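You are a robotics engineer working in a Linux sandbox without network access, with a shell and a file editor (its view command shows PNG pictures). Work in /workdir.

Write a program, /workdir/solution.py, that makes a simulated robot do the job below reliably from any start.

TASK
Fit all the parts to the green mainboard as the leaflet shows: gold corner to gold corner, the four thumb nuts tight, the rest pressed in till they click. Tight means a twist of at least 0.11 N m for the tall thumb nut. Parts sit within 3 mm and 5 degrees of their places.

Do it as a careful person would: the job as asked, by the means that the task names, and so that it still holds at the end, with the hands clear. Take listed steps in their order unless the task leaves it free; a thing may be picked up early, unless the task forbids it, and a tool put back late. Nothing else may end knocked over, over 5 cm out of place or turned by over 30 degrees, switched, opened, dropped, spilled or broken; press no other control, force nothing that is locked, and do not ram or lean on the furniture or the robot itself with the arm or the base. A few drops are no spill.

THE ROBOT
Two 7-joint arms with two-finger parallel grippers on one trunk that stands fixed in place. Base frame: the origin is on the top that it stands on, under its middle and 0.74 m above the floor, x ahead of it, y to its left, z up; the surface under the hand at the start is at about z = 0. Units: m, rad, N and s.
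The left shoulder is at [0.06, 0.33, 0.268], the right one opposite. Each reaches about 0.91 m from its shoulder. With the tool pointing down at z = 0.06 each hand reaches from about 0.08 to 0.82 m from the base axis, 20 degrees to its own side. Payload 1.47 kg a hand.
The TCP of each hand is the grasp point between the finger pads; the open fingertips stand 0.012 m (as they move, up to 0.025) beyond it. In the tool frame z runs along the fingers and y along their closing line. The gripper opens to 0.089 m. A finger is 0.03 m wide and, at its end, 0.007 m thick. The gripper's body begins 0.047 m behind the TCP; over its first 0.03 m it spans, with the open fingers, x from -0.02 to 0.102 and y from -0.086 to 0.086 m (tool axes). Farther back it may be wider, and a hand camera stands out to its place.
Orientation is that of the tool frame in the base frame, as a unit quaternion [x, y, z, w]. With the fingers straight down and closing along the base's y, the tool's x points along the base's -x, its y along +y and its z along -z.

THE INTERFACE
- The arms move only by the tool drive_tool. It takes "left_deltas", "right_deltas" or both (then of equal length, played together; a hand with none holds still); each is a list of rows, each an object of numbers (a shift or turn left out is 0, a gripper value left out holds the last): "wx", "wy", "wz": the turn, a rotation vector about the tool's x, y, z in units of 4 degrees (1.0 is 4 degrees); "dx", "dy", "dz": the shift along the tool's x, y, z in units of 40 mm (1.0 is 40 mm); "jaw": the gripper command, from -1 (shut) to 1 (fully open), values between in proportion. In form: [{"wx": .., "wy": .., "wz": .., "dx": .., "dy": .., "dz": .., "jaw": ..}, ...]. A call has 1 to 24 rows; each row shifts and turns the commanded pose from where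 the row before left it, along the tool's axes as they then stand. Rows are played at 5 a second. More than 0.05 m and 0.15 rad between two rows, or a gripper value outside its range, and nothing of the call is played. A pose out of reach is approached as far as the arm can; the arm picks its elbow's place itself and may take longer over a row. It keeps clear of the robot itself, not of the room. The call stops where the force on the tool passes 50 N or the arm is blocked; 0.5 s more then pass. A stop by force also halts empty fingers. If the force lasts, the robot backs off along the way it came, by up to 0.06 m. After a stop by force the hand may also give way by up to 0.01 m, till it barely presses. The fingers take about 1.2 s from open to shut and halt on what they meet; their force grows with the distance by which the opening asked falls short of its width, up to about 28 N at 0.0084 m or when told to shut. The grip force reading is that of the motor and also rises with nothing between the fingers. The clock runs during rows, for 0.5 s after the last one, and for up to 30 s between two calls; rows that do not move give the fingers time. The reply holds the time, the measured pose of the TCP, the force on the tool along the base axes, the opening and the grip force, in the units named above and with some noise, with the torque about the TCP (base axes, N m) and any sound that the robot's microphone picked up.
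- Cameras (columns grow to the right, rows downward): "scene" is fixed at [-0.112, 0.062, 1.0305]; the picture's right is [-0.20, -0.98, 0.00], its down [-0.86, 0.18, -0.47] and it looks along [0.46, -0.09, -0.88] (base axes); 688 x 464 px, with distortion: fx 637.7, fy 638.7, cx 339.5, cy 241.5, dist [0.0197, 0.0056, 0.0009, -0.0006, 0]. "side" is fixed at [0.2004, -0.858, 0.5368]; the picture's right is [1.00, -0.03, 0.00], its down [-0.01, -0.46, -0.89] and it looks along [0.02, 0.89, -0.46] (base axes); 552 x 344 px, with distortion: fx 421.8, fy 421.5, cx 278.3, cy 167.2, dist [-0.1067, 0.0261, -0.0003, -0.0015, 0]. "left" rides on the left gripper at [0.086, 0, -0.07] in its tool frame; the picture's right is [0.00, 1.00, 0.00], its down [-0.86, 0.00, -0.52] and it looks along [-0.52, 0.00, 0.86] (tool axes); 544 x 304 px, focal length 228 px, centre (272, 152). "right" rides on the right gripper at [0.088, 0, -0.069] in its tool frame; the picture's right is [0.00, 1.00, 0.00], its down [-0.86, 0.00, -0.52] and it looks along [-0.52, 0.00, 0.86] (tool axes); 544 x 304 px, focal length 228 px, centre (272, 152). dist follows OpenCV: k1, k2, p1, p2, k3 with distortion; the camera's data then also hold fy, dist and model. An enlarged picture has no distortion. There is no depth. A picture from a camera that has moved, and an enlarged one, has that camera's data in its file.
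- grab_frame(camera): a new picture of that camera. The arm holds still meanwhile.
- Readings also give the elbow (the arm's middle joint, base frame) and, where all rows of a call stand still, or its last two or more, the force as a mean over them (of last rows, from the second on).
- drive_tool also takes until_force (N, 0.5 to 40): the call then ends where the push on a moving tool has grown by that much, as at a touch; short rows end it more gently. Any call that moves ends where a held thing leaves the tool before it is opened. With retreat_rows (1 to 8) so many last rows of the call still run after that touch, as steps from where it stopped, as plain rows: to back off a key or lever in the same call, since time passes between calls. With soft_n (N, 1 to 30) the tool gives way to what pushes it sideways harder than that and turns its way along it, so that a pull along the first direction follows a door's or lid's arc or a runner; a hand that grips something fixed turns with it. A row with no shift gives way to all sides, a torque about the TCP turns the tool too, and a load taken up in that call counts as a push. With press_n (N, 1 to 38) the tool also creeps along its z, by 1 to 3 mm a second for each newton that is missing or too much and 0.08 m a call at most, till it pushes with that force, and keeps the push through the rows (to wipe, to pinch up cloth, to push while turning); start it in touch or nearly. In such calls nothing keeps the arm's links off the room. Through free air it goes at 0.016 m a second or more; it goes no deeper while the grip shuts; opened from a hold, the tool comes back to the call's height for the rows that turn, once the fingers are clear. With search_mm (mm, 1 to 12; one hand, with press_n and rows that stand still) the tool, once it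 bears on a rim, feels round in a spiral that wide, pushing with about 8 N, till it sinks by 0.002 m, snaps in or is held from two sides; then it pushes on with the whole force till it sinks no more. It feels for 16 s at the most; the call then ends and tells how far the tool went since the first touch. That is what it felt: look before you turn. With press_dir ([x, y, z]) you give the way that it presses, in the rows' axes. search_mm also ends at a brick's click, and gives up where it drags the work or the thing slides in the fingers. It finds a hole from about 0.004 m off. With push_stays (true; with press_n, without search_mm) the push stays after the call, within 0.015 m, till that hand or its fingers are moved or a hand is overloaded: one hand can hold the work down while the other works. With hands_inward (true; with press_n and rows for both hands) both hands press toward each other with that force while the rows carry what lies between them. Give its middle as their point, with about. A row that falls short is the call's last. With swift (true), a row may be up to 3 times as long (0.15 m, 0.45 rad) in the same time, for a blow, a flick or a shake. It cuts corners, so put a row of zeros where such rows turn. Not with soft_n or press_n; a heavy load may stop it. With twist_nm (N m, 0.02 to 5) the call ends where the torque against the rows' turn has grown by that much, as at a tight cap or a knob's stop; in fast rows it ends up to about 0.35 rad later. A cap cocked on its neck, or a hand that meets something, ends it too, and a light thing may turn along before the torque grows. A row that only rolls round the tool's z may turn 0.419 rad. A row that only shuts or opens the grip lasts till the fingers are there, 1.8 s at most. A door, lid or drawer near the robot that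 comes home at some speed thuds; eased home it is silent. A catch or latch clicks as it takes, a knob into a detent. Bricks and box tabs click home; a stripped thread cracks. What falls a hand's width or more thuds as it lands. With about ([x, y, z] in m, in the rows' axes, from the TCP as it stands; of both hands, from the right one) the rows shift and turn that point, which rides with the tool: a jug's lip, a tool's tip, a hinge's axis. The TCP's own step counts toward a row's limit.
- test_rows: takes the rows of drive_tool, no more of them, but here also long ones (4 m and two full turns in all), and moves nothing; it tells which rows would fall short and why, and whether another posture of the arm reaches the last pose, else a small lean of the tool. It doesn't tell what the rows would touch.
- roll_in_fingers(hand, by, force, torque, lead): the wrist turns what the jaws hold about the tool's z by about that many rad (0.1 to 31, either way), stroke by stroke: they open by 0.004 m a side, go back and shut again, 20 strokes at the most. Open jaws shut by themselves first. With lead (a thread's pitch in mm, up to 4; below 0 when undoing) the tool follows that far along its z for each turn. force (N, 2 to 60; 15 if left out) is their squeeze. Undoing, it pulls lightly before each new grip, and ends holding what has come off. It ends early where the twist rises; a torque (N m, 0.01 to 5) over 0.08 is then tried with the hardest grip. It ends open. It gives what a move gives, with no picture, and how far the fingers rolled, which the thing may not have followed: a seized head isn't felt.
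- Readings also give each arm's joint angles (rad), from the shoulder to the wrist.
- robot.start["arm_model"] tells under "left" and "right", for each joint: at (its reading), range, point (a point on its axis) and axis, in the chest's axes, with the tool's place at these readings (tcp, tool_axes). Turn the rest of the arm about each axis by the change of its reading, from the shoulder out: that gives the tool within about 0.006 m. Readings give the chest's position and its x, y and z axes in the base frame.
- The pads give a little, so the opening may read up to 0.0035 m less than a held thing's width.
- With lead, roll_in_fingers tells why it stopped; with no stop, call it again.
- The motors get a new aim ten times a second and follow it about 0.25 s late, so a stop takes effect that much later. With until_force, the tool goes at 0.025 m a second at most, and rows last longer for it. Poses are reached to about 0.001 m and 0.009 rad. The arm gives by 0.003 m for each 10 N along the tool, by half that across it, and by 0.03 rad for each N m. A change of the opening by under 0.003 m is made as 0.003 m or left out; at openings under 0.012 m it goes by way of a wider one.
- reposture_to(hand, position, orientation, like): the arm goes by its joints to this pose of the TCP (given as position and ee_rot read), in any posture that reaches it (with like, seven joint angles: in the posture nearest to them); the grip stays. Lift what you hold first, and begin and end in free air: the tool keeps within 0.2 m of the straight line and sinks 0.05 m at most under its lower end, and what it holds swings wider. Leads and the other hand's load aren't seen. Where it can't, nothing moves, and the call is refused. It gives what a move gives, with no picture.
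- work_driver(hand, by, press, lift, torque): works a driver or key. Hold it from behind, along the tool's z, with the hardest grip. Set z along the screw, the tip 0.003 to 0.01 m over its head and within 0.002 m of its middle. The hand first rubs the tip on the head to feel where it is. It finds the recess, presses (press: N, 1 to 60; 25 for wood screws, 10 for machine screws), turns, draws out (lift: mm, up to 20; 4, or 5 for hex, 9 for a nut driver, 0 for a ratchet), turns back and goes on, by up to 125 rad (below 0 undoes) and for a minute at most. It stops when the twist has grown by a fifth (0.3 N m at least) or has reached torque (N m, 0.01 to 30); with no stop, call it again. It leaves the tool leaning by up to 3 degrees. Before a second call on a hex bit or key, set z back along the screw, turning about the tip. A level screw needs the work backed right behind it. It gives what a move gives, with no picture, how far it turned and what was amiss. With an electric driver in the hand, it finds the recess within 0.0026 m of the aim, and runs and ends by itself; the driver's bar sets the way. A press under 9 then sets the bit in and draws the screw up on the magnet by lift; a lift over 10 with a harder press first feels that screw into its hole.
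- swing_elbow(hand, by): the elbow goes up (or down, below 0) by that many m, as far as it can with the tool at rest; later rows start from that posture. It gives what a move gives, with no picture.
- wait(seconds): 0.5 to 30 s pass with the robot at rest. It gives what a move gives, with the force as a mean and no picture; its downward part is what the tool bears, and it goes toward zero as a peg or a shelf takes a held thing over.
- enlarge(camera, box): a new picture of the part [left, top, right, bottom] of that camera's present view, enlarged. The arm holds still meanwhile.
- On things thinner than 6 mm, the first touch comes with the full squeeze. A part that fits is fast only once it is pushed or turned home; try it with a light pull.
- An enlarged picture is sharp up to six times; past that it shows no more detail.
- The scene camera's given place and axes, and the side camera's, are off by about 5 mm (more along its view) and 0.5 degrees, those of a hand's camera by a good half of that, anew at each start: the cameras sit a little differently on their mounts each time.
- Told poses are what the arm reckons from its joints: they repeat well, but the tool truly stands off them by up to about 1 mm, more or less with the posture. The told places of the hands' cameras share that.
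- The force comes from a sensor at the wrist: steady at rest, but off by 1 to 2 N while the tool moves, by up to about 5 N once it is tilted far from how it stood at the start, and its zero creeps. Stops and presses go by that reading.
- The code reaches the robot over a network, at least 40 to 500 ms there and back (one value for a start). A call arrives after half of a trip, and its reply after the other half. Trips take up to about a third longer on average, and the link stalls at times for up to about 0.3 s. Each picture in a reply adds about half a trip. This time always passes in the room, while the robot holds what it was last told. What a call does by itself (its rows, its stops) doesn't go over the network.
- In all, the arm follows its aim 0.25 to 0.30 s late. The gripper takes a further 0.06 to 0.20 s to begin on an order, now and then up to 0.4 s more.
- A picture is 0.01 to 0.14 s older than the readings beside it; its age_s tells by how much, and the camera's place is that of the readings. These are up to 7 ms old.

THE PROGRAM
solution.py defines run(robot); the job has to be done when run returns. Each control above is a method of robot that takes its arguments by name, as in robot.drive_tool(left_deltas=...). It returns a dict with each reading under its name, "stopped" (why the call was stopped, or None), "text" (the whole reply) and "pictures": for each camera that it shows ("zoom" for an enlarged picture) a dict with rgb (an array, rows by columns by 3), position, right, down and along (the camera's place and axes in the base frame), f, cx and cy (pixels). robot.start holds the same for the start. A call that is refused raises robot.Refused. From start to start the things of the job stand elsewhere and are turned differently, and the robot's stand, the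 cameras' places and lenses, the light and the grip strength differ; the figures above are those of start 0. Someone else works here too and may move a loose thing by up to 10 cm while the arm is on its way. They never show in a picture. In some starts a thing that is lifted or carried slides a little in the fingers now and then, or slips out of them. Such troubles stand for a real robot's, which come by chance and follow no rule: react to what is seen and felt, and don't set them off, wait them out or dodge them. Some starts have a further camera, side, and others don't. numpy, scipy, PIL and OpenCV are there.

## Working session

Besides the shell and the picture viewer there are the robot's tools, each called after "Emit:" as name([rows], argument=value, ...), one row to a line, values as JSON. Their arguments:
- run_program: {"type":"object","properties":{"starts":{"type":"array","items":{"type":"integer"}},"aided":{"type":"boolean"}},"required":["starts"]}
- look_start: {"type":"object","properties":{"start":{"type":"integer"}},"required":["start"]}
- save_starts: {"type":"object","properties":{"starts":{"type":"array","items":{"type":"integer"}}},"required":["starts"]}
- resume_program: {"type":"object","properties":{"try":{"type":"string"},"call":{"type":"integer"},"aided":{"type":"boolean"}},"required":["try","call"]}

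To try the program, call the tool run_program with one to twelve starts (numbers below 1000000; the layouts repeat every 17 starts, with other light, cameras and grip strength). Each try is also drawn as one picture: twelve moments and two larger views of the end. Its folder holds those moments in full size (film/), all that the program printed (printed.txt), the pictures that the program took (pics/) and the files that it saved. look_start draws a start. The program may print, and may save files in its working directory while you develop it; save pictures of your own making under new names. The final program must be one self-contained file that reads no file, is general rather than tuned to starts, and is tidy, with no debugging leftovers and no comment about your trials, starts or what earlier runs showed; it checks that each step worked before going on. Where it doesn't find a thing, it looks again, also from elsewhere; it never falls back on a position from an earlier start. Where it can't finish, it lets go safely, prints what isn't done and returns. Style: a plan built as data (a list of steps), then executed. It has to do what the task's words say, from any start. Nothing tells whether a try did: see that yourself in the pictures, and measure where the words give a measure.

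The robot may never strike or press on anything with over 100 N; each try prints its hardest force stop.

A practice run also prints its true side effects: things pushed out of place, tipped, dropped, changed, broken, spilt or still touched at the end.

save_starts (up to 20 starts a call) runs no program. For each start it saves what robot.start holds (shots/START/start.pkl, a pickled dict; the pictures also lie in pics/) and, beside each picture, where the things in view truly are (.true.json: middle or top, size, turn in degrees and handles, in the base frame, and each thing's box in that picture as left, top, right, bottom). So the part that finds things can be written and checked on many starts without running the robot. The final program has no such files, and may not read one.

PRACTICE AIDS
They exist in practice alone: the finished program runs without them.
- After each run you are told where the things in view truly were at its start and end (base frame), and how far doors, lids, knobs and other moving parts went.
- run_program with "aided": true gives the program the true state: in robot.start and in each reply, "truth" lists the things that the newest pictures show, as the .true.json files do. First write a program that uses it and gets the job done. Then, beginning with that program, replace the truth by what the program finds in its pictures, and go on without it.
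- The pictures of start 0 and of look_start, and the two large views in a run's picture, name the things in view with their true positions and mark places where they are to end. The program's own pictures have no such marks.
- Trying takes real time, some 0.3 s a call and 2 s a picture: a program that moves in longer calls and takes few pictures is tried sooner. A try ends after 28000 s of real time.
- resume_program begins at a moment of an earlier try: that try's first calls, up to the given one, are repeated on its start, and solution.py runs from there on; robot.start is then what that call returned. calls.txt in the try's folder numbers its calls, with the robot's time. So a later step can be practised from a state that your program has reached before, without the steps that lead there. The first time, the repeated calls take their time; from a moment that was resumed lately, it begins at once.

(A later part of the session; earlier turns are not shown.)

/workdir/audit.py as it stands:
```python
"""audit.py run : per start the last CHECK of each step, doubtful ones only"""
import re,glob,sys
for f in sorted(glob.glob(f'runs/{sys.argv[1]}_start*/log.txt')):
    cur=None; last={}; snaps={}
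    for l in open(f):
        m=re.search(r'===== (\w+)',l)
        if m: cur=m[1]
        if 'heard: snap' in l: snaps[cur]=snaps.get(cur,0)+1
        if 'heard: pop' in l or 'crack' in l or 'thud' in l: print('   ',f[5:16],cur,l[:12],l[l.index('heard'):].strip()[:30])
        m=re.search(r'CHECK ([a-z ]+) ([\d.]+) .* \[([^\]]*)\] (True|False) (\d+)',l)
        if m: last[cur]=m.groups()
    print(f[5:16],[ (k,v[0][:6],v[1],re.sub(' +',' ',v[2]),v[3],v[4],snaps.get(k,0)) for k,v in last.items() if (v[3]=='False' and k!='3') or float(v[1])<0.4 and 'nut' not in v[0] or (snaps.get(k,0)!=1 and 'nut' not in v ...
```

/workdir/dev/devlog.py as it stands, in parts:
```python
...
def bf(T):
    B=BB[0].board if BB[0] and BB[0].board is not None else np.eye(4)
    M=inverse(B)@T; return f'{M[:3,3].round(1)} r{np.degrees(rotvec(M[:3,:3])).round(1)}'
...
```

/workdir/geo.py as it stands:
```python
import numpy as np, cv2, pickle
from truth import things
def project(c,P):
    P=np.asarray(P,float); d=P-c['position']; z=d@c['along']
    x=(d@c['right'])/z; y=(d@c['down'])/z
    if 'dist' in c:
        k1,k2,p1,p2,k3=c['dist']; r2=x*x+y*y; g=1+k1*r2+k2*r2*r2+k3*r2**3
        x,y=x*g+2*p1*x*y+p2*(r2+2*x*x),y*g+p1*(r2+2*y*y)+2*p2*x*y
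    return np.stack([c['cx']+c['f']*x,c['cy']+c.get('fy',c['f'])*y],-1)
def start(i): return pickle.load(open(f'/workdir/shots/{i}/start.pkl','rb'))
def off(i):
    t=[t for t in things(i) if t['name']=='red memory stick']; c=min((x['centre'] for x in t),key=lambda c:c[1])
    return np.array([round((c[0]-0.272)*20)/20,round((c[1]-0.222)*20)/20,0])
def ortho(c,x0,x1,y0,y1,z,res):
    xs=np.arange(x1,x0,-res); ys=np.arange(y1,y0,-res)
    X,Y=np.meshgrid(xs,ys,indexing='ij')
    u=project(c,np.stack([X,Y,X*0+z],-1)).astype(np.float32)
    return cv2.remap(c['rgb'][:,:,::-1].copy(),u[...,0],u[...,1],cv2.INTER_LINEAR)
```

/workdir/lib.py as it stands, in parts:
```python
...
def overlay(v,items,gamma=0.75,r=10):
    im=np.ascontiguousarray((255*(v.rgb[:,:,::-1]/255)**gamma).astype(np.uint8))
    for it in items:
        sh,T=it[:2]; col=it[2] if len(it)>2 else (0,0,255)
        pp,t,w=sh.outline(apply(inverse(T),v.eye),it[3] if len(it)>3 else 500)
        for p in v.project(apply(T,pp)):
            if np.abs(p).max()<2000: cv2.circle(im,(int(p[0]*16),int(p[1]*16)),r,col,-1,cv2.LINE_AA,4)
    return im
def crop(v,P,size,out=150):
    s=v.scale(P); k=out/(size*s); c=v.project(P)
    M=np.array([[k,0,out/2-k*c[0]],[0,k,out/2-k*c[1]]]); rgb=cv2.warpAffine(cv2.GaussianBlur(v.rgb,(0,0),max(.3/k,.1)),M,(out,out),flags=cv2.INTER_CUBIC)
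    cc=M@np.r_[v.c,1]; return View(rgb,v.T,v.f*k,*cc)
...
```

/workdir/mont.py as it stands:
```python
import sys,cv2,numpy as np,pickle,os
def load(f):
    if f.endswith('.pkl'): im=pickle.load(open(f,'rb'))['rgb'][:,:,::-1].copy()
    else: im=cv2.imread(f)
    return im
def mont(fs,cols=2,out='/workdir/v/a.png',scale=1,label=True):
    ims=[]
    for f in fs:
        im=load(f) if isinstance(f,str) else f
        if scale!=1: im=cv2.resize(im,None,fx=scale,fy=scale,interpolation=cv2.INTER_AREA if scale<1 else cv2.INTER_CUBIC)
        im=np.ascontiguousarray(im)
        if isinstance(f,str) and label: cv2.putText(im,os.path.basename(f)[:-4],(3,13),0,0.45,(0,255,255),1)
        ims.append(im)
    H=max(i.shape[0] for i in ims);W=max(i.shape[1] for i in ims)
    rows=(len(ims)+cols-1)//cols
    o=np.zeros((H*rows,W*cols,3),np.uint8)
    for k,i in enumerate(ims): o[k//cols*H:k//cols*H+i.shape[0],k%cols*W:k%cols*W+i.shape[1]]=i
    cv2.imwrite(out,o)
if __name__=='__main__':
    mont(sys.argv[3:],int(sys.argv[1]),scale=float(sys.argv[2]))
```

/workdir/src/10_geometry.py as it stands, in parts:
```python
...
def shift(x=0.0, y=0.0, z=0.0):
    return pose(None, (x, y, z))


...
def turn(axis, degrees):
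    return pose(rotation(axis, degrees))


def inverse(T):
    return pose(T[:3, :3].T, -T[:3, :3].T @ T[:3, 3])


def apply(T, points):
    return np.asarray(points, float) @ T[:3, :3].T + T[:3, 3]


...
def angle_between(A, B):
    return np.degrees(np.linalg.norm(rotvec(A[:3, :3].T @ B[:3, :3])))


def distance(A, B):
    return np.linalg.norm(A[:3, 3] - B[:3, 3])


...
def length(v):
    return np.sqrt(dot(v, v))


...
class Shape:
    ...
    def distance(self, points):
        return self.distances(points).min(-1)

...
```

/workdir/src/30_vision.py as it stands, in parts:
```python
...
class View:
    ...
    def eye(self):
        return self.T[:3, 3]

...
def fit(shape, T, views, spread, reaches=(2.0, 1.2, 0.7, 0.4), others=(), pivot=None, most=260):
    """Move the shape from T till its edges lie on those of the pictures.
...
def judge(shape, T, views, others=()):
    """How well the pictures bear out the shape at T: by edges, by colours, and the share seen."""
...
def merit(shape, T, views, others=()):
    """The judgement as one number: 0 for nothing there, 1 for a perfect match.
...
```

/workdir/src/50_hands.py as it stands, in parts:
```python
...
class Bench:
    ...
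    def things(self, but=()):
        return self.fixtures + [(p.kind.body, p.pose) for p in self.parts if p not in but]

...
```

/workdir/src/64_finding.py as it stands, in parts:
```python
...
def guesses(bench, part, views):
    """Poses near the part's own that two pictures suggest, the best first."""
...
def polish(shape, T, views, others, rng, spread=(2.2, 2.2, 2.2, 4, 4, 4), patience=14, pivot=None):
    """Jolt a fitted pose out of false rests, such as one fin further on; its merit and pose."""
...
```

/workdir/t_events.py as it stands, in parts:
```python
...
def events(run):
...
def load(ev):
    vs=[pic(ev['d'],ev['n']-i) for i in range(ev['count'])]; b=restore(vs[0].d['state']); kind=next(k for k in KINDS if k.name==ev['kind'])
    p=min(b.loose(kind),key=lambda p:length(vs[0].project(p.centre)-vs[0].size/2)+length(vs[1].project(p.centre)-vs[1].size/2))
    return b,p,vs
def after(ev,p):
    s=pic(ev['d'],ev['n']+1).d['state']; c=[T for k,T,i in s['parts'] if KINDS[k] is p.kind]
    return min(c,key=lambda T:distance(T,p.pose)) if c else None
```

```bash
cd /workdir && cat go.sh dev/main.py t_events.py show.py ed.py lg.sh; cat /tmp/t.py; ls runs | tr '\n' ' '
```

```text
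#!/bin/bash
# go.sh STEPS [RESUME file] [extra dev files]
cd /workdir; echo "TRIES=${TRIES:-3}; STEPS=$1; RESUME='${2:+/workdir/$2}'" > dev/opt.py; shift; shift; python build.py dev/opt.py dev/main.py "$@"
def dev_restore(robot,f):
    s,cams=pickle.load(open(f,'rb')); robot.start.setdefault('pictures',{})
    b=Bench(robot); BB[0]=b; b.cameras=cams; b.camera_error=s['camera_error']; b.traces=s['traces']
    b.furnish(s['board'],(LEAFLET,s['leaflet'][0]) if s['leaflet'] else (LEAFLET_ROOM,s['board']))
    b.parts=[Part(KINDS[k],T,None if i is None else PLAN[i],f) for (k,T,i),f in zip(s['parts'],s['fast'])]
    for h,d in zip(b.hands,s['hands']):
        h.__dict__.update(d); h.held=None if d['held'] is None else b.parts[d['held']]
    return b
def run(robot):
    global ATTEMPTS,GO_ON; ATTEMPTS=TRIES; GO_ON=True
    try:
        if RESUME: b=dev_restore(robot,RESUME)
        else:
            b=Bench(robot); BB[0]=b
            persevere(b,lambda a:get_bearings(b)); persevere(b,lambda a:search(b,lambda:len(b.parts)==len(PLAN)))
        bad=[PLAN.index(s) for s in carry_out(b,[PLAN[i] for i in STEPS])]
        mark(b,'end')
        for hand in b.hands: persevere(b,lambda a:hand.held and put_down(hand))
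        for hand in b.hands: persevere(b,lambda a:hand.stand_by())
        import resource
        print('failed',bad,'clock',b.reply['clock'],'cpu',round(time.process_time()),'MB',resource.getrusage(0).ru_maxrss//1024)
    except Exception:
        say(traceback.format_exc()); print(traceback.format_exc()[-600:])
"""events(run): the examine() events of a run: (dir, kind, views, state, logged score)"""
exec(open('lib.py').read())
import re
def clocks(d):
    f=d+'/clocks.pk'
    if not os.path.exists(f):
        pickle.dump([(int(os.path.basename(p).split('_')[0]),os.path.basename(p).split('_')[1][:-4],pickle.load(open(p,'rb'))['state']['reply']['clock']) for p in sorted(glob.glob(d+'/[0-9]*_*.pkl'))],open(f,'wb'))
    return sorted(pickle.load(open(f,'rb')))
def events(run):
    for d in sorted(glob.glob(f'runs/{run}_start*')):
        C=clocks(d); L=open(d+'/log.txt').read().splitlines(); nv=0; ev=None
        for l in L:
            t=float(l[1:l.index('|')]) if l.startswith('[') and '|' in l[:8] else 0
            m=re.search(r'PIN ([a-z ]+?) \[.*-> ([\d.]+)',l)
            if m and (ev is None or ev['kind']==m[1] and t>ev['t']+1):
                n=max(k for k,c,tt in C if tt<t+0.6); ev=dict(d=d,kind=m[1],t=t,n=n,count=2 if ev is None else 3,score=float(m[2]))
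            if ev and ('PICK' in l or 'SETBACK' in l):
                ev['end']=l.split('] ',1)[1][:40]; yield ev; ev=None
def load(ev):
    vs=[pic(ev['d'],ev['n']-i) for i in range(ev['count'])]; b=restore(vs[0].d['state']); kind=next(k for k in KINDS if k.name==ev['kind'])
    p=min(b.loose(kind),key=lambda p:length(vs[0].project(p.centre)-vs[0].size/2)+length(vs[1].project(p.centre)-vs[1].size/2))
    return b,p,vs
def after(ev,p):
    s=pic(ev['d'],ev['n']+1).d['state']; c=[T for k,T,i in s['parts'] if KINDS[k] is p.kind]
    return min(c,key=lambda T:distance(T,p.pose)) if c else None
"""show.py run_start n[:size] ... : pictures with overlay of the parts as known after it"""
exec(open('lib.py').read())
d='runs/%s_start%s'%tuple(sys.argv[1].split('_')); ims=[]
for a in sys.argv[2:]:
    if '_' in a: d='runs/%s_start%s'%tuple(a.split('_')); continue
    n=int(a.rstrip('o')); v=pic(d,n)
    try: s=pic(d,n+1).d['state'] if a.endswith('oo') else v.d['state']
    except IndexError: s=v.d['state']
    im=overlay(v,[(KINDS[k].shape,T,(0,255,255) if i is None else (255,0,255),150) for k,T,i in s['parts']] if a.endswith('o') else [],r=9)
    im=cv2.resize(im,(544,round(544*im.shape[0]/im.shape[1])))[:340]; im=cv2.copyMakeBorder(im,0,340-im.shape[0],0,0,0) if 'scene' in ''.join(sys.argv) else im[:304]
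    ims.append(label(im,d[5:]+' '+v.name))
while len(ims)%3 and len(ims)>3: ims.append(0*ims[0])
cv2.imwrite('v/a.png',np.vstack([np.hstack(ims[i:i+3]) for i in range(0,len(ims),3)]))
def sub(f,a,b,n=1):
    import glob
    f=glob.glob(f'/workdir/src/{f}*')[0] if not f.endswith('.py') else f
    s=open(f).read(); assert a in s,(f,a); open(f,'w').write(s.replace(a,b) if n==0 else s.replace(a,b,n))
def between(f,a,b,new):
    import glob
    f=glob.glob(f'/workdir/src/{f}*')[0]
    s=open(f).read(); i=s.index(a); j=s.index(b,i) if b else len(s); open(f,'w').write(s[:i]+new+s[j:])
#!/bin/bash
# lg.sh run_start from [to]   compact log between step marks; S=1: only events
sed -n "/===== $2 /,/===== ${3:-end} /p" /workdir/runs/${1%_*}_start${1#*_}/log.txt | sed 's/ q \[[^]]*\]//; s/  */ /g; s/\[ /[/g; s/ \]/]/g; s/array//g; s/stopped in row [0-9]* ([a-z]* hand)://; s/|[0-9]*\]/]/; s/INSPECT \([0-9. ]*\) \[.*moved/INSP \1/; s/ e \[[^]]*\] [0-9.]* F/ F/; s/\.\([] ]\)/\1/g; s/PIN \([a-z ]*\) \[[^]]*\]/PIN \1/' | grep -v -e ' VIEW ' -e ANCHOR | if [ -n "$S" ]; then grep -v '^\[[0-9]*\]  *[lr] .*w[0-9.]* $'; else cat; fi | cut -c1-${W:-170}
exec(open('t_events.py').read())
def flips(kind):
    c=Shape(kind.body.solids[-1:] if kind in(SECURITY,KEY,BOOT,MEMORY) else kind.solids[1:2] if kind is BEEPER else kind.body.solids).centre
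    rs=[(X,180)]+[(X,90),(X,-90)]*(kind is BLUE_SINK)+[(Y,180)]*(kind is MEMORY)
    return [shift(*c)@turn(*r)@shift(*-c) for r in rs]
def one(ev):
    b,p,vs=load(ev); T=after(ev,p)
    if T is None: return 'none'
    o=b.things([p]); sh=p.kind.shape; m0=merit(sh,T,vs,o); r=[]
    for F in flips(p.kind):
        P=fit(sh,T@F,vs,(3,3,3,10,10,10),(2.5,2,1.3,.8,.5),o,most=120); a=merit(sh,P,vs,o); r.append(f'{a:.2f}/{polish(sh,P,vs,o,b.rng)[0]:.2f}')
    return f"{ev['d'][-2:]} {ev['n']:3} {ev['kind'][:6]} {ev['score']:.2f} {m0:.2f} flips {r} up {T[2,:3].round(1)} {ev['end'][:12]}"
if __name__=='__main__':
    from multiprocessing import Pool
    E=sorted([e for e in events('021') if e['kind'][:4] in ('blue','narr','secu','beep')],key=lambda e:e['kind'])
    for r in Pool(2).map(one,E,1): print(r)
002_start14 003_start14 004_start14 005_start14 006_start0 006_start1 006_start14 006_start6 007_start1 007_start10 007_start11 007_start13 007_start14 007_start3 008_start14 009_start1 009_start10 009_start14 009_start16 009_start3 010_start10 011_start17 011_start18 011_start19 011_start20 011_start21 011_start22 011_start23 011_start24 011_start25 012_start26 012_start27 012_start28 012_start29 012_start30 012_start31 012_start32 012_start33 013_start34 014_start37 014_start40 014_start42 014_start44 014_start45 014_start46 014_start47 014_start50 015_start11 015_start13 016_start11 016_start13 017_start1 017_start2 017_start4 017_start5 017_start7 017_start9 018_start0 018_start1 018_start14 018_start2 018_start5 018_start9 019_start0 019_start10 019_start11 019_start12 019_start13 019_start3 019_start6 019_start8 020_start10 021_start51 021_start52 021_start53 021_start54 021_start56 021_start57 021_start59 021_start61 021_start62 021_start63 022_start59 
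```

```bash
cd /workdir && python show.py 021_56 63oo 64o 67oo 68o 70oo
```

```text
(no output)
```

View /workdir/v/a.png

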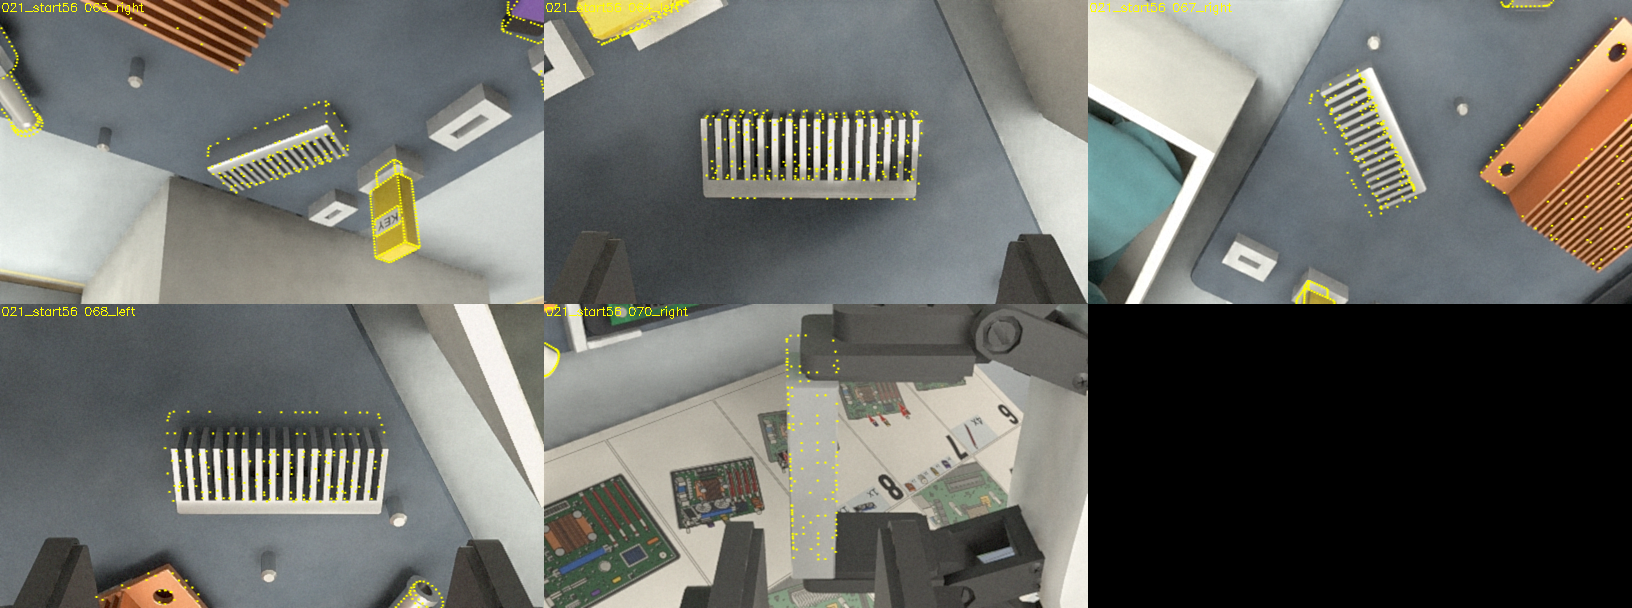

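```bash
cd /workdir && S=1 W=170 ./lg.sh 021_56 2 3 | head -60
```

```text
[442] ===== 2 clock 441.5 pic 61 call 222
[450] PIN narrow heat sink -> 0.67 [270.2 20.6 15.7] r[26.6 109.7 113.4]
[450] PIN licence key -> 0.49 [262.8 87.2 11.1] r[2.7 3.1 -177.4]
[450] PICK left c4.9 ['Site', 'Sharing'] tilt 17/105 58.0 [70.0, 68.0] [0 1.2 15.4]
[467] CONFIRM 0.70 [0.73 0.92 0.99] [0.61 0.55 0.26]
[477] SETBACK the fingers did not get round the narrow heat sink 64
[490] PIN narrow heat sink -> 0.42 [293 11.5 16.9] r[88.2 -23.8 -23.6]
[497] PIN narrow heat sink -> 0.54 [292.8 11.7 17.2] r[88 -23.7 -23.6]
[497] PICK left c5.1 ['Site', 'Sharing'] tilt 0/90 58.0 [70.0, 68.0] [0 -4.8 11]
[514] CONFIRM 0.43 [0.6 0.53 1] [0.68 -0.04 0.11]
[525] TAKE c0.7 tilt 0 12.0 [0 0 6.6]
[527] MEET 3.0 [160.9 89.6 222.2] r[35.2 35.2 85]
[537] INSP 0.37 0.46 [-2.86 -1.2 2.1] [-0.21 -2.58 0.19] [164.7 88.9 222.4] r[33.5 33 85.9] 70
[540] INSP 0.44 0.44 [-0.26 0.2 0.2] [0.44 -0.46 0.44] [165.1 89.1 222.4] r[33.3 32.4 85.4] 72
[562] INSP 0.33 0.43 [-1.72 0.82 4.2] [-1.28 0.48 0.54] [32.5 -97.3 44.7] r[1.3 0.5 -0.6] 74
[566] INSP 0.34 0.44 [-0.04 -0.55 -6.23] [2.66 0.29 -0.25] [31.5 -99.1 43.8] r[-2.8 0.2 0.1] 76
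[573]  r [29.5 -98.7 59.3] F [-0.8 -0.1 0.5] w11.9  TOUCH 
[573] DOWN [0.38 0.62 0.37] [31.1 -98.4 29.9] r[-0.2 0.3 -0.1] 3.9999999999999964
[575]  r [29.5 -99.4 57.7] F [-2.1 -1.2 2.6] w11.9  TOUCH 
[578]  r [29.5 -99.4 57.8] F [-2.9 -0.3 1.7] w11.9  TOUCH 
[578] PUSHED False [1.01 -0.88 0.27]
[578] INSP 0.40 0.40 [-0.2 0.34 -1.9] [-1.39 -1.39 -0.2] [31.6 -98.4 30.4] r[1.3 -1.3 -0] 78
[583] CHECK narrow heat sink 0.43 [31.2 -98.7 29] r[0.6 0 0] [0.71 -0.28 0.64] False 80
[595]  r [30.9 -97.7 74.9] F [-0.2 -0.2 0.9] w0.0  TOUCH 
[598]  r [30.9 -97.7 74.9] F [-0.1 -0.4 1] w0.0  TOUCH 
[602]  r [31.1 -98 74.9] F [-0.1 -0.1 0.9] w0.0  TOUCH 
[606]  r [30.9 -97.7 74.8] F [-0.1 -0.7 1.5] w0.0  TOUCH 
[606] PRESSED False [0.27 -0.07 0.44]
[611] CHECK narrow heat sink 0.31 [31.2 -97.2 26.5] r[7.5 0.9 0.6] [0.84 -2.77 7.55] False 82
[620]  r [30.6 -97.5 74.7] F [-0.4 -0.6 1.3] w0.0  TOUCH 
[623]  r [30.5 -98 74.8] F [-0.5 -0.3 1.1] w0.0  TOUCH 
[626]  r [31 -97.8 74.6] F [-0.4 -0.8 1.7] w0.0  TOUCH 
[630]  r [30.8 -97.6 74.6] F [0.1 -0.6 1.4] w0.0  TOUCH 
[630] PRESSED False [0.37 -0.17 -1.84]
[634] CHECK narrow heat sink 0.40 [31.4 -97.1 26.7] r[8.1 -0.1 0.1] [1.04 -2.6 8.15] False 84
[644]  r [30.6 -97.7 74.6] F [-0.4 -0.2 0.6] w0.0  TOUCH 
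[647]  r [31 -97.7 74.7] F [-0.3 -0.1 0.3] w0.0  TOUCH 
[650]  r [30.4 -97.9 74.5] F [-0.1 -0.6 1] w0.0  TOUCH 
[654]  r [30.6 -97.9 74.5] F [-0.5 -1.3 2.8] w0.0  TOUCH 
[654] PRESSED False [0.07 -0.37 -1.57]
[661] CHECK narrow heat sink 0.35 [31.5 -97.1 26.3] r[8.2 -0.7 0.6] [1.03 -2.97 8.21] False 86
[661] SETBACK the narrow heat sink does not go home 86
[670] CHECK narrow heat sink 0.29 [31.2 -98.4 29.2] r[1.2 0.3 0] [0.49 -0.12 1.24] False 88
[681]  r [30.8 -98.1 74.7] F [-0.4 -0.9 1.3] w0.0  TOUCH 
[684]  r [30.9 -98.2 74.8] F [-0.2 -0.6 1.3] w0.0  TOUCH 
[688]  r [30.6 -98.5 74.8] F [0.2 -0.9 0.8] w0.0  TOUCH 
[692]  r [30.7 -98.5 74.8] F [-1.1 -1.9 4.4] w0.0  TOUCH 
[692] PRESSED False [-0.53 -0.27 0.61]
[697] CHECK narrow heat sink 0.30 [31.5 -98.2 28.9] r[1.9 -0.6 0.5] [0.54 -0.42 2.08] False 90
[697] ===== 3 clock 696.8 pic 90 call 347
```

```bash
cd /workdir && cat lib.py && cat > /tmp/t.py <<'EOF'
exec(open('t_events.py').read())
def one(ev):
    b,p,vs=load(ev); T=after(ev,p)
    if T is None: return 'none'
    o=b.things([p]); sh=p.kind.shape; m0=merit(sh,T,vs,o); 
    t=time.time(); G=guesses(b,p,vs); res=[]; starts=[]
    for i,S in enumerate(G):
        if all(angle_between(S,Q)>9 or distance(S,Q)>5 for Q in starts) and len(starts)<150:
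            starts.append(S); P=fit(sh,S,vs,(3,3,3,10,10,10),(2.5,2,1.3,.8,.5),o,most=120); res.append((merit(sh,P,vs,o),len(starts),i,P))
    res.sort(key=lambda r:-r[0]); out=[]
    for m,k,i,P in res[:4]:
        m2,P2=polish(sh,P,vs,o,b.rng); out.append(f'{m:.2f}>{m2:.2f} k{k} i{i} up{P2[2,:3].round(1)} d{length(apply(P2,sh.centre)-apply(T,sh.centre)):.1f} J{np.round(judge(sh,P2,vs,o),2)}')
    return f"{ev['d'][-2:]} {ev['n']:3} {ev['kind'][:6]} {ev['score']:.2f} {m0:.2f} J{np.round(judge(sh,T,vs,o),2)} up {T[2,:3].round(1)} {ev['end'][:12]}\n   "+'\n   '.join(out)
if __name__=='__main__':
    from multiprocessing import Pool
    E=[e for e in events('021') if e['kind'][:4] in ('narr','blue') and e['d'].endswith('56')]
    for r in Pool(2).map(one,E,1): print(r)
EOF
time python /tmp/t.py
```

```text
import glob,pickle,os,sys,time
os.environ.setdefault('OMP_NUM_THREADS','1'); os.environ.setdefault('OPENBLAS_NUM_THREADS','1')
os.environ.setdefault('LOGF','/workdir/v/log.txt')
_fs=sorted(glob.glob('/workdir/src/*.py'))
for _f in _fs[:2]+['/workdir/dev/devlog.py']+_fs[2:]: exec(compile(open(_f).read(),_f,'exec'))
cv2.setNumThreads(1)
from mont import mont
import geo,truth
DUMP[0]=False
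WB=np.array([[0,1,0],[-1,0,0],[0,0,1.]])
def boardof(st): return pose(WB,geo.off(st%17)*1000+[320,60,0])
def overlay(v,items,gamma=0.75,r=10):
    im=np.ascontiguousarray((255*(v.rgb[:,:,::-1]/255)**gamma).astype(np.uint8))
    for it in items:
        sh,T=it[:2]; col=it[2] if len(it)>2 else (0,0,255)
        pp,t,w=sh.outline(apply(inverse(T),v.eye),it[3] if len(it)>3 else 500)
        for p in v.project(apply(T,pp)):
            if np.abs(p).max()<2000: cv2.circle(im,(int(p[0]*16),int(p[1]*16)),r,col,-1,cv2.LINE_AA,4)
    return im
def crop(v,P,size,out=150):
    s=v.scale(P); k=out/(size*s); c=v.project(P)
    M=np.array([[k,0,out/2-k*c[0]],[0,k,out/2-k*c[1]]]); rgb=cv2.warpAffine(cv2.GaussianBlur(v.rgb,(0,0),max(.3/k,.1)),M,(out,out),flags=cv2.INTER_CUBIC)
    cc=M@np.r_[v.c,1]; return View(rgb,v.T,v.f*k,*cc)
def label(im,t,y=11): cv2.putText(im,t,(1,y),0,.4,(0,255,255)); return im
def ldv(f):
    d=pickle.load(open(f,'rb')); v=View(d['rgb'] if 'rgb' in d else cv2.imdecode(d['jpg'],1),d['T'],d['f'],*d['c']); v.d=d; v.name=os.path.basename(f)[:-4]
    if 'screens' in d: v.screens=[(Shape(s),T) for s,T in d['screens']]
    else: v.screens=[(fingers(w) if d['tool'] is not None and distance(P,d['tool'])<1 else gripper(w),P) for w,P in d['hands']]
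    return v
def data(st,pat,run='01[12]'): return [ldv(f) for f in sorted(glob.glob(f'/workdir/runs/{run}_start{st}/*_{pat}.pkl'))]
def pic(d,n): return ldv(glob.glob(f'{d}/{n:03d}_*.pkl')[0])
def tiles_of(st):
    hs,B,C=pickle.load(open('/workdir/cal.pkl','rb'))[st]; vs=data(st,'whole')+data(st,'tile')
    for v in vs: v.T=C@v.T
    return B,vs
def restore(s,robot=None):
    class R: start={**s['reply'],'pictures':None}
    b=Bench(robot or R); BB[0]=b; b.camera_error=s['camera_error']
    b.furnish(s['board'],(LEAFLET,s['leaflet'][0]) if s['leaflet'] else (LEAFLET_ROOM,s['board']))
    b.parts=[Part(KINDS[k],T,None if i is None else PLAN[i]) for k,T,i in s['parts']]
    for h,d in zip(b.hands,s['hands']):
        h.__dict__.update(d); h.held=None if d['held'] is None else b.parts[d['held']]
    return b
TN={'processor':'new processor','memory stick':'red memory stick','thumb nut':'tall thumb nut'}
56  37 blue h 0.55 0.61 J[0.66 0.96 0.98] up [-0.3  0.2 -0.9] PICK right c
   0.59>0.69 k1 i0 up[-0.3  0.2 -0.9] d2.2 J[0.73 0.99 0.99]
   0.54>0.68 k7 i6 up[0.3 0.2 0.9] d2.2 J[0.72 0.99 0.99]
   0.53>0.54 k9 i8 up[-0.2  0.2 -0.9] d6.7 J[0.59 0.96 0.98]
   0.52>0.53 k2 i1 up[-0.3  0.2 -0.9] d3.0 J[0.58 0.91 0.98]
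56  50 blue h 0.62 0.65 J[0.68 0.94 0.99] up [ 0.3 -0.1 -1. ] PICK left c5
   0.68>0.68 k69 i68 up[ 0.2 -0.  -1. ] d0.1 J[0.71 0.94 0.98]
   0.65>0.65 k6 i5 up[ 0.3 -0.1 -1. ] d0.0 J[0.68 0.94 0.99]
   0.65>0.65 k13 i12 up[ 0.3 -0.1 -1. ] d0.1 J[0.68 0.94 0.99]
   0.64>0.64 k3 i2 up[ 0.2 -0.  -1. ] d0.0 J[0.67 0.94 0.98]
56  63 narrow 0.67 0.68 J[0.69 0.99 1.  ] up [-0.  1.  0.] PICK left c4
   0.67>0.67 k7 i6 up[-0.  1.  0.] d0.4 J[0.69 0.99 1.  ]
   0.67>0.67 k1 i0 up[-0.  1.  0.] d0.3 J[0.68 0.99 1.  ]
   0.57>0.58 k2 i1 up[ 0.   1.  -0.1] d2.0 J[0.61 0.99 0.99]
   0.49>0.52 k5 i4 up[-0.1  1.  -0.2] d3.8 J[0.54 0.99 0.83]
56  67 narrow 0.54 0.54 J[0.55 0.99 1.  ] up [ 0.  1. -0.] PICK left c5
   0.46>0.48 k2 i1 up[0.  0.9 0.5] d6.6 J[0.5 1.  1. ]
   0.45>0.48 k27 i26 up[-0.   0.9  0.4] d6.4 J[0.5 1.  1. ]
   0.44>0.47 k12 i11 up[ 0.   0.9 -0.4] d6.7 J[0.48 0.99 0.97]
   0.43>0.44 k4 i3 up[0.  0.3 1. ] d5.3 J[0.48 0.99 0.8 ]
real	0m17.813s
user	0m32.112s
sys	0m0.201s
```

```bash
cd /workdir && cat > /tmp/t.py <<'EOF'
exec(open('t_events.py').read())
E=[e for e in events('021') if e['kind'][:4] in ('narr',) and e['d'].endswith('56')]
ev=E[1]; b,p,vs=load(ev); T=after(ev,p); o=b.things([p]); sh=p.kind.shape; rng=np.random.default_rng(1)
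c=sh.centre; res=[]
for F in (np.eye(4),shift(*c)@turn(X,180)@shift(*-c)):
    r=[]
    for dy in (-6,-3,0,3,6):
      for dz in (-6,-3,0,3,6):
        for dx in (-3.7,0,3.7):
            P=fit(sh,T@F@shift(dx,dy,dz),vs,(3,3,3,10,10,10),(2,1.3,.8,.5),o,most=120); r.append((merit(sh,P,vs,o),dx,dy,dz,P))
    r.sort(key=lambda a:-a[0]); print([(round(a[0],2),*a[1:4]) for a in r[:8]]); res.append(r[0][4]); print(bf(r[0][4]),judge(sh,r[0][4],vs,o),apply(inverse(T),apply(r[0][4],c))-c)
ims=[np.hstack([overlay(crop(v,apply(T,c),90,400),[(sh,P,(0,0,255),400)],r=14) for v in vs]) for P in [T]+res]
cv2.imwrite('v/a.png',np.vstack(ims))
EOF
time python /tmp/t.py;  W=200 ./lg.sh 021_56 2 3 | sed -n 3,22p
```

```text
[(np.float64(0.54), 0, 0, 0), (np.float64(0.54), 0, 0, -3), (np.float64(0.54), 3.7, 0, 0), (np.float64(0.54), 3.7, 0, -3), (np.float64(0.51), -3.7, 0, 0), (np.float64(0.5), -3.7, 0, -3), (np.float64(0.48), 3.7, -3, 0), (np.float64(0.46), 3.7, 0, 3)]
[292.8  11.7  17.2] r[ 87.9 -23.7 -23.6] (np.float64(0.5505292740931729), np.float64(0.9867345386909688), np.float64(0.9999999999953204)) [-0.02 -0.01 -0.04]
[(np.float64(0.61), 3.7, 0, -6), (np.float64(0.61), 0, 0, -6), (np.float64(0.6), 3.7, 0, -3), (np.float64(0.6), 0, 0, -3), (np.float64(0.59), 3.7, 3, -3), (np.float64(0.59), 3.7, 3, -6), (np.float64(0.56), -3.7, 0, -6), (np.float64(0.55), 0, 3, -3)]
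[282.4 -13.8  16.1] r[-83.5  22.6 -24. ] (np.float64(0.6191525612213457), np.float64(0.9898032383713782), np.float64(0.9954305453427856)) [ 3.71 -0.25  5.24]
[447]  r [278 23.7 153.4] F [0.3 0.1 0.1] w38.9 
[450]  r [222.8 -4.6 137.9] F [0.4 0.1 0.4] w38.9 
[450] PIN narrow heat sink -> 0.67 [270.2 20.6 15.7] r[26.6 109.7 113.4]
[450] PIN licence key -> 0.49 [262.8 87.2 11.1] r[2.7 3.1 -177.4]
[450] PICK left c4.9 ['Site', 'Sharing'] tilt 17/105 58.0 [70.0, 68.0] [0 1.2 15.4]
[456]  l [-361.3 68.9 380] F [0.3 -0.2 0] w70.5 
[458]  r [393.3 176.6 426] F [0.1 0.1 0.1] w38.9 
[461]  r [628.8 -93.1 754.3] F [0.2 -0.1 0] w38.9 
[463]  r [658.8 -79.9 400.7] F [0 0.1 0] w38.9 
[465]  l [-101.5 231.3 267.4] F [0.3 -0.2 -0.4] w70.5 
[467]  l [266.5 14.7 89.8] F [0.5 -0.2 0] w70.5 
[467] CONFIRM 0.70 [0.73 0.92 0.99] [0.61 0.55 0.26]
[471]  l [273.1 29.3 38.4] F [0.2 -0.2 0.1] w70.5 
[473]  l [273.1 29.3 38.3] F [0.3 -0.1 -0.1] w0.0 
[475]  l [273.2 29.3 38] F [0.3 -0.1 0] w69.9 
[477]  l [264.4 15.3 90.5] F [0.3 -0.2 -0.3] w69.9 
[477] SETBACK the fingers did not get round the narrow heat sink 64
[480]  l [-88.2 227.7 273.2] F [0.3 0 -0.1] w69.9 
[482]  l [-361.5 68.6 380.2] F [0.5 -0.2 -0.1] w69.9 
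[485]  r [494.7 101.2 525] F [-0.3 0 0.2] w38.9 
real	0m4.498s
user	0m4.235s
sys	0m0.138s
```

View /workdir/v/a.png

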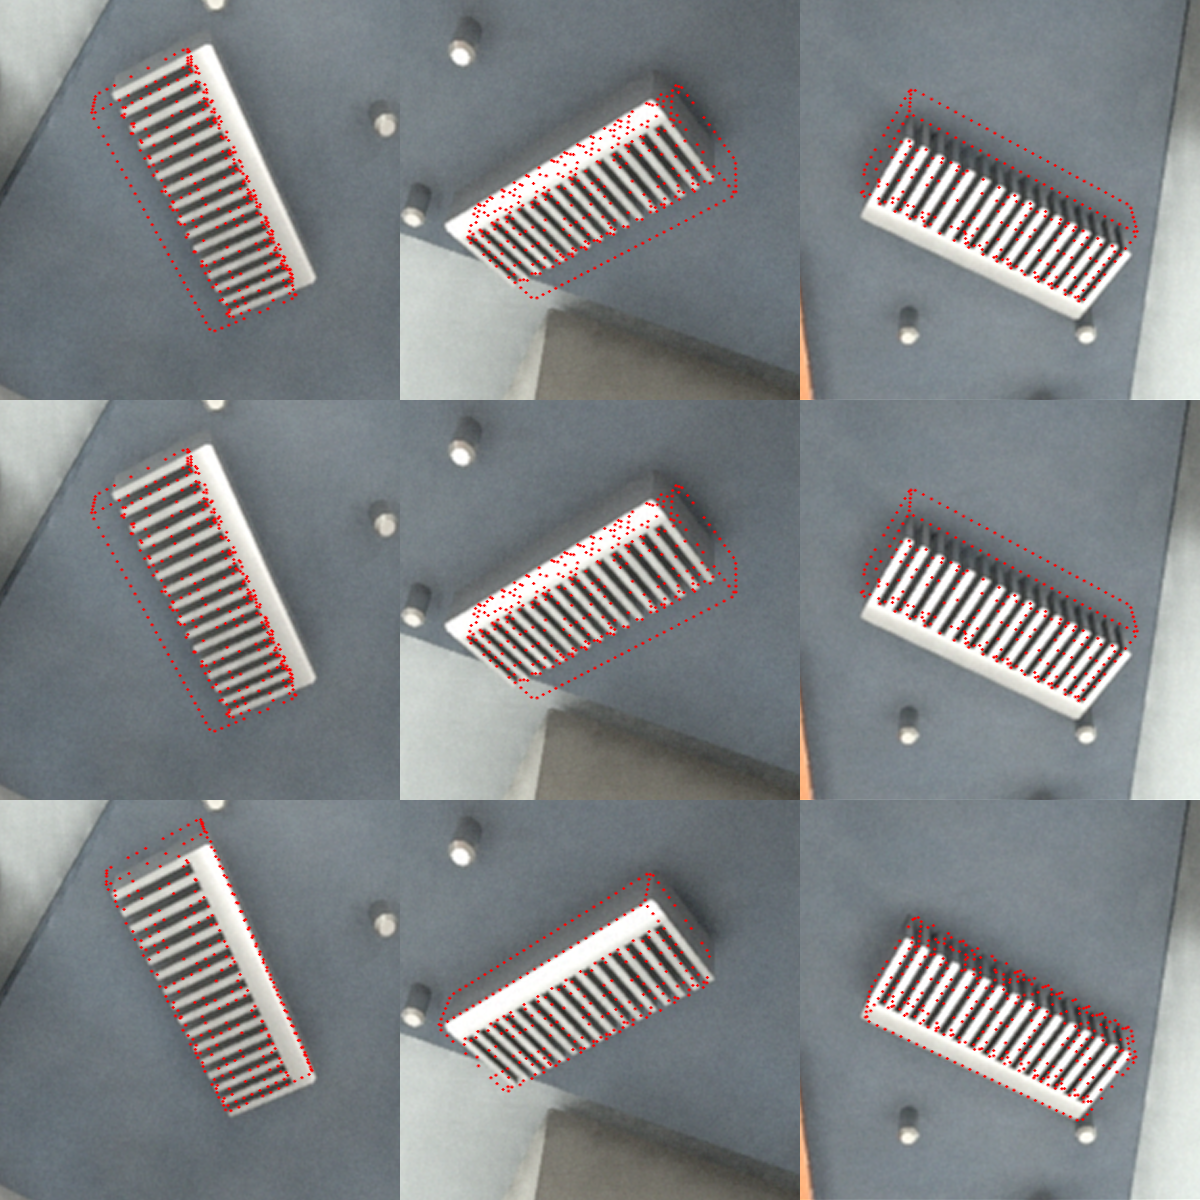

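```bash
cd /workdir && python audit.py 021; for s in 51 52 53 54 56 57 59 61 62 63; do echo "== $s"; grep -e SETBACK -e ===== runs/021_start$s/log.txt | sed 's/\[ *\([0-9]*\)|.*\] SETBACK/\1/; s/.*===== \([0-9a-z]*\) .*/#\1/' | tr '\n' ';' | sed 's/\(#[0-9]*;\)*\(#[0-9a-z]*;\)/\2/g' | cut -c1-900; echo; done
```

```text
021_start51 [] steps 18
    021_start52 11 [1866|163]   heard: pop
021_start52 [('9', 'memory', '0.47', '0.76 0.35 1.58', 'False', '168', 1)] steps 17
    021_start53 11 [2116|202]   heard: thud
021_start53 [] steps 17
021_start54 [('8', 'memory', '0.54', ' 7.96 3.07 23.11', 'False', '194', 0), ('16', 'graphi', '0.57', '0.87 2.39 3.47', 'False', '732', 0)] steps 15
021_start56 [('2', 'narrow', '0.30', ' 0.54 -0.42 2.08', 'False', '90', 0)] steps 18
021_start57 [] steps 18
021_start59 [] steps 17
021_start61 [] steps 18
    021_start62 7 [1306|117]   heard: thud
021_start62 [] steps 18
021_start63 [] steps 18
== 51
#3;301 the fingers did not get round the copper heat sink 59;318 the robot refused reposture_to: it found no way there; nothing moved 61;343 the copper heat sink slipped out of the fingers 64;367 the robot refused reposture_to: it found no way there; nothing moved 67;#4;504 the thumb nut does not go in 91;#7;1282 the part has turned in the fingers 140;#10;1612 the memory stick slipped out of the fingers 169;#12;1770 the security module has shifted in the fingers 193;1787 the security module has been put down, to be taken anew 193;#14;1976 the part has turned in the fingers 224;1986 the part has turned in the fingers 226;#end;

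== 52
#0;125 the part has turned in the fingers 25;145 the processor has been put down, to be taken anew 25;#9;1620 the memory stick slipped out of the fingers 139;#11;1868 the memory stick slipped out of the fingers 184;1929 the memory stick slipped out of the fingers 199;2120 the memory stick is not to be found 258;2293 the memory stick is not to be found 316;#11;2460 the memory stick is not to be found 374;2645 the memory stick is not to be found 432;2822 the memory stick is not to be found 490;3000 the memory stick is not to be found 548;#14;3253 the part has turned in the fingers 579;3382 the beeper does not go in 605;3402 the beeper has been put down, to be taken anew 605;#17;3722 the network card has been put down, to be taken anew 643;#end;

== 53
#0;103 the fingers cannot get at the processor 23;121 the fingers cannot get at the processor 25;136 the fingers cannot get at the processor 27;151 the fingers cannot get at the processor 29;#0;165 the fingers cannot get at the processor 31;176 the fingers cannot get at the processor 33;192 the fingers cannot get at the processor 35;206 the fingers cannot get at the processor 37;#11;1698 the memory stick does not sit in its place 158;1739 the memory stick slipped out of the fingers 161;1987 the memory stick is not to be found 224;2079 the memory stick is not where it was seen 247;#12;2247 the security module has been put down, to be taken anew 275;#end;

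== 54
#4;431 the thumb nut is not where it was seen 72;472 the fingers did not get round the thumb nut 77;516 the fingers did not get round the thumb nut 81;#5;870 the thumb nut has shifted in the fingers 102;#7;1465 the thumb nut is no longer as it was seen 132;1487 the fingers cannot get at the thumb nut 136;1556 the fingers did not get round the thumb nut 140;1612 the fingers did not get round the thumb nut 144;#7;1671 the fingers did not get round the thumb nut 147;1740 the fingers did not get round the thumb nut 152;1795 the fingers did not get round the thumb nut 155;1849 the thumb nut slipped out of the fingers 158;#8;1919 the memory stick does not sit in its place 169;1928 the fingers cannot get at the memory stick 171;2091 the memory stick does not sit in its place 194;2148 the memory stick has been put down, to be taken anew 197;#9;2291 the part has turned in the fingers 214;2341 the

== 56
#1;286 the part has turned in the fingers 46;310 the blue heat sink has shifted in the fingers 48;331 the blue heat sink has been put down, to be taken anew 48;#2;477 the fingers did not get round the narrow heat sink 64;661 the narrow heat sink does not go home 86;#6;1366 the thumb nut is not where it was seen 128;1418 no room for the right hand to come near 139;#7;1768 the thumb nut has been put down, to be taken anew 157;#12;2328 the fingers did not get round the security module 211;2374 the security module has been put down, to be taken anew 214;#14;2590 the beeper has been put down, to be taken anew 240;#end;

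== 57
#7;1255 the fingers cannot get at the thumb nut 111;1275 the thumb nut is not where it was seen 114;1338 the robot refused reposture_to: it found no way there; nothing moved 127;1352 the thumb nut is not where it was seen 130;#7;1427 the fingers did not get round the thumb nut 146;1484 the thumb nut has shifted in the fingers 151;#12;2002 the security module is not where it was seen 202;#14;2209 the beeper has been put down, to be taken anew 236;#end;

== 59
#5;732 no room for the right hand to come near 82;#6;1003 the thumb nut is not where it was seen 93;#7;1348 the fingers did not get round the thumb nut 123;1379 the fingers did not get round the thumb nut 126;1408 the fingers did not get round the thumb nut 129;1438 the fingers did not get round the thumb nut 132;#7;1472 the fingers did not get round the thumb nut 135;1508 the fingers did not get round the thumb nut 138;1549 the fingers did not get round the thumb nut 141;1584 the fingers did not get round the thumb nut 144;#12;1907 the security module had to be moved to a place with more room 183;#14;2093 the part has turned in the fingers 210;#end;

== 61
#6;935 the part has turned in the fingers 95;#12;1676 the security module has shifted in the fingers 159;#14;1836 the part has turned in the fingers 185;1914 the beeper does not sit in its place 201;#end;

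== 62
#5;658 the robot refused reposture_to: it found no way there; nothing moved 79;#7;1316 the thumb nut slipped out of the fingers 116;1444 the thumb nut does not go in 136;#17;2323 the network card had to be moved to a place with more room 240;#end;

== 63
#1;299 the blue heat sink does not sit in its place 52;#7;1295 the fingers did not get round the thumb nut 121;1367 the thumb nut has been put down, to be taken anew 124;#10;1769 the fingers did not get round the memory stick 160;#end;
```

```bash
cd /workdir && cat dev/devlog.py
```

```text
import pickle,time,os,traceback
cv2.setNumThreads(1)
np.set_printoptions(precision=2,suppress=True,linewidth=220)
LOGS=[None]; BB=[None]; NN=[0]
def say(*a):
    if LOGS[0] is None: LOGS[0]=open(os.environ.get('LOGF','log.txt'),'w')
    c=BB[0].reply.get('clock',0) if BB[0] else 0
    print(f'[{c:.0f}|{time.process_time():.0f}]',*a,file=LOGS[0]); LOGS[0].flush()
def bf(T):
    B=BB[0].board if BB[0] and BB[0].board is not None else np.eye(4)
    M=inverse(B)@T; return f'{M[:3,3].round(1)} r{np.degrees(rotvec(M[:3,:3])).round(1)}'
def log(hand,reply,aim):
    BB[0]=hand.bench; P=hand.pose
    extra=[l for l in reply['text'].split('\n') if l and not l.startswith(('clock','left_','right_','chest','left joints','right joints','stopped'))]
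    st=(reply['stopped'] or '').replace('the force on the tool changed by as much as was asked','TOUCH').split(';')[0]
    B=hand.bench.board if hand.bench.board is not None else np.eye(4)
    say('   .',hand.side[0],apply(inverse(B),P[:3,3]).round(1),'e',(B[:3,:3].T@(P[:3,3]-aim[:3,3])).round(1),f'{angle_between(P,aim):.1f}','F',hand.reading('wrist_force'),f'w{hand.width:.1f}','q',hand.joints.round(1),st,'|'.join(extra))
def keep(tag,obj):
    NN[0]+=1; pickle.dump(obj,open(f'{NN[0]:03d}_{tag}.pkl','wb'))
DUMP=[True]
def dump(v,hand):
    b=BB[0]
    if b is None or not DUMP[0]: return
    v.n=NN[0]+1
    keep(hand.side if hand else 'scene',dict(jpg=cv2.imencode('.png',v.rgb,[cv2.IMWRITE_PNG_COMPRESSION,1])[1],T=v.T,f=v.f,c=v.c,screens=[(s.solids,T) for s,T in v.screens],state=state(b),truth=b.reply.get('truth')))
def state(b):
    return dict(board=b.board,leaflet=[T for s,T in b.fixtures if s is LEAFLET],parts=[(KINDS.index(p.kind),p.pose,None if p.step is None else [s is p.step for s in PLAN].index(True)) for p in b.parts],
        hands=[dict(bias=h.bias,camera_error=h.camera_error,aim=h.aim,hold=h.hold,span=h.span,held=b.parts.index(h.held) if h.held else None) for h in b.hands],camera_error=b.camera_error,
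        fast=[p.fast for p in b.parts],traces=b.traces,reply={k:v for k,v in b.reply.items() if k not in('pictures','truth','arm_model')})
GO_ON=False; CALLS=[0]
def mark(b,tag):
    say('=====',tag,'clock',b.reply['clock'],'pic',NN[0],'call',CALLS[0])
    if DUMP[0]: pickle.dump((state(b),{k:{**c,'rgb':np.zeros_like(c['rgb'])[...,:1]} for k,c in b.cameras.items()}),open(f'state_{tag}.pk','wb'))
```

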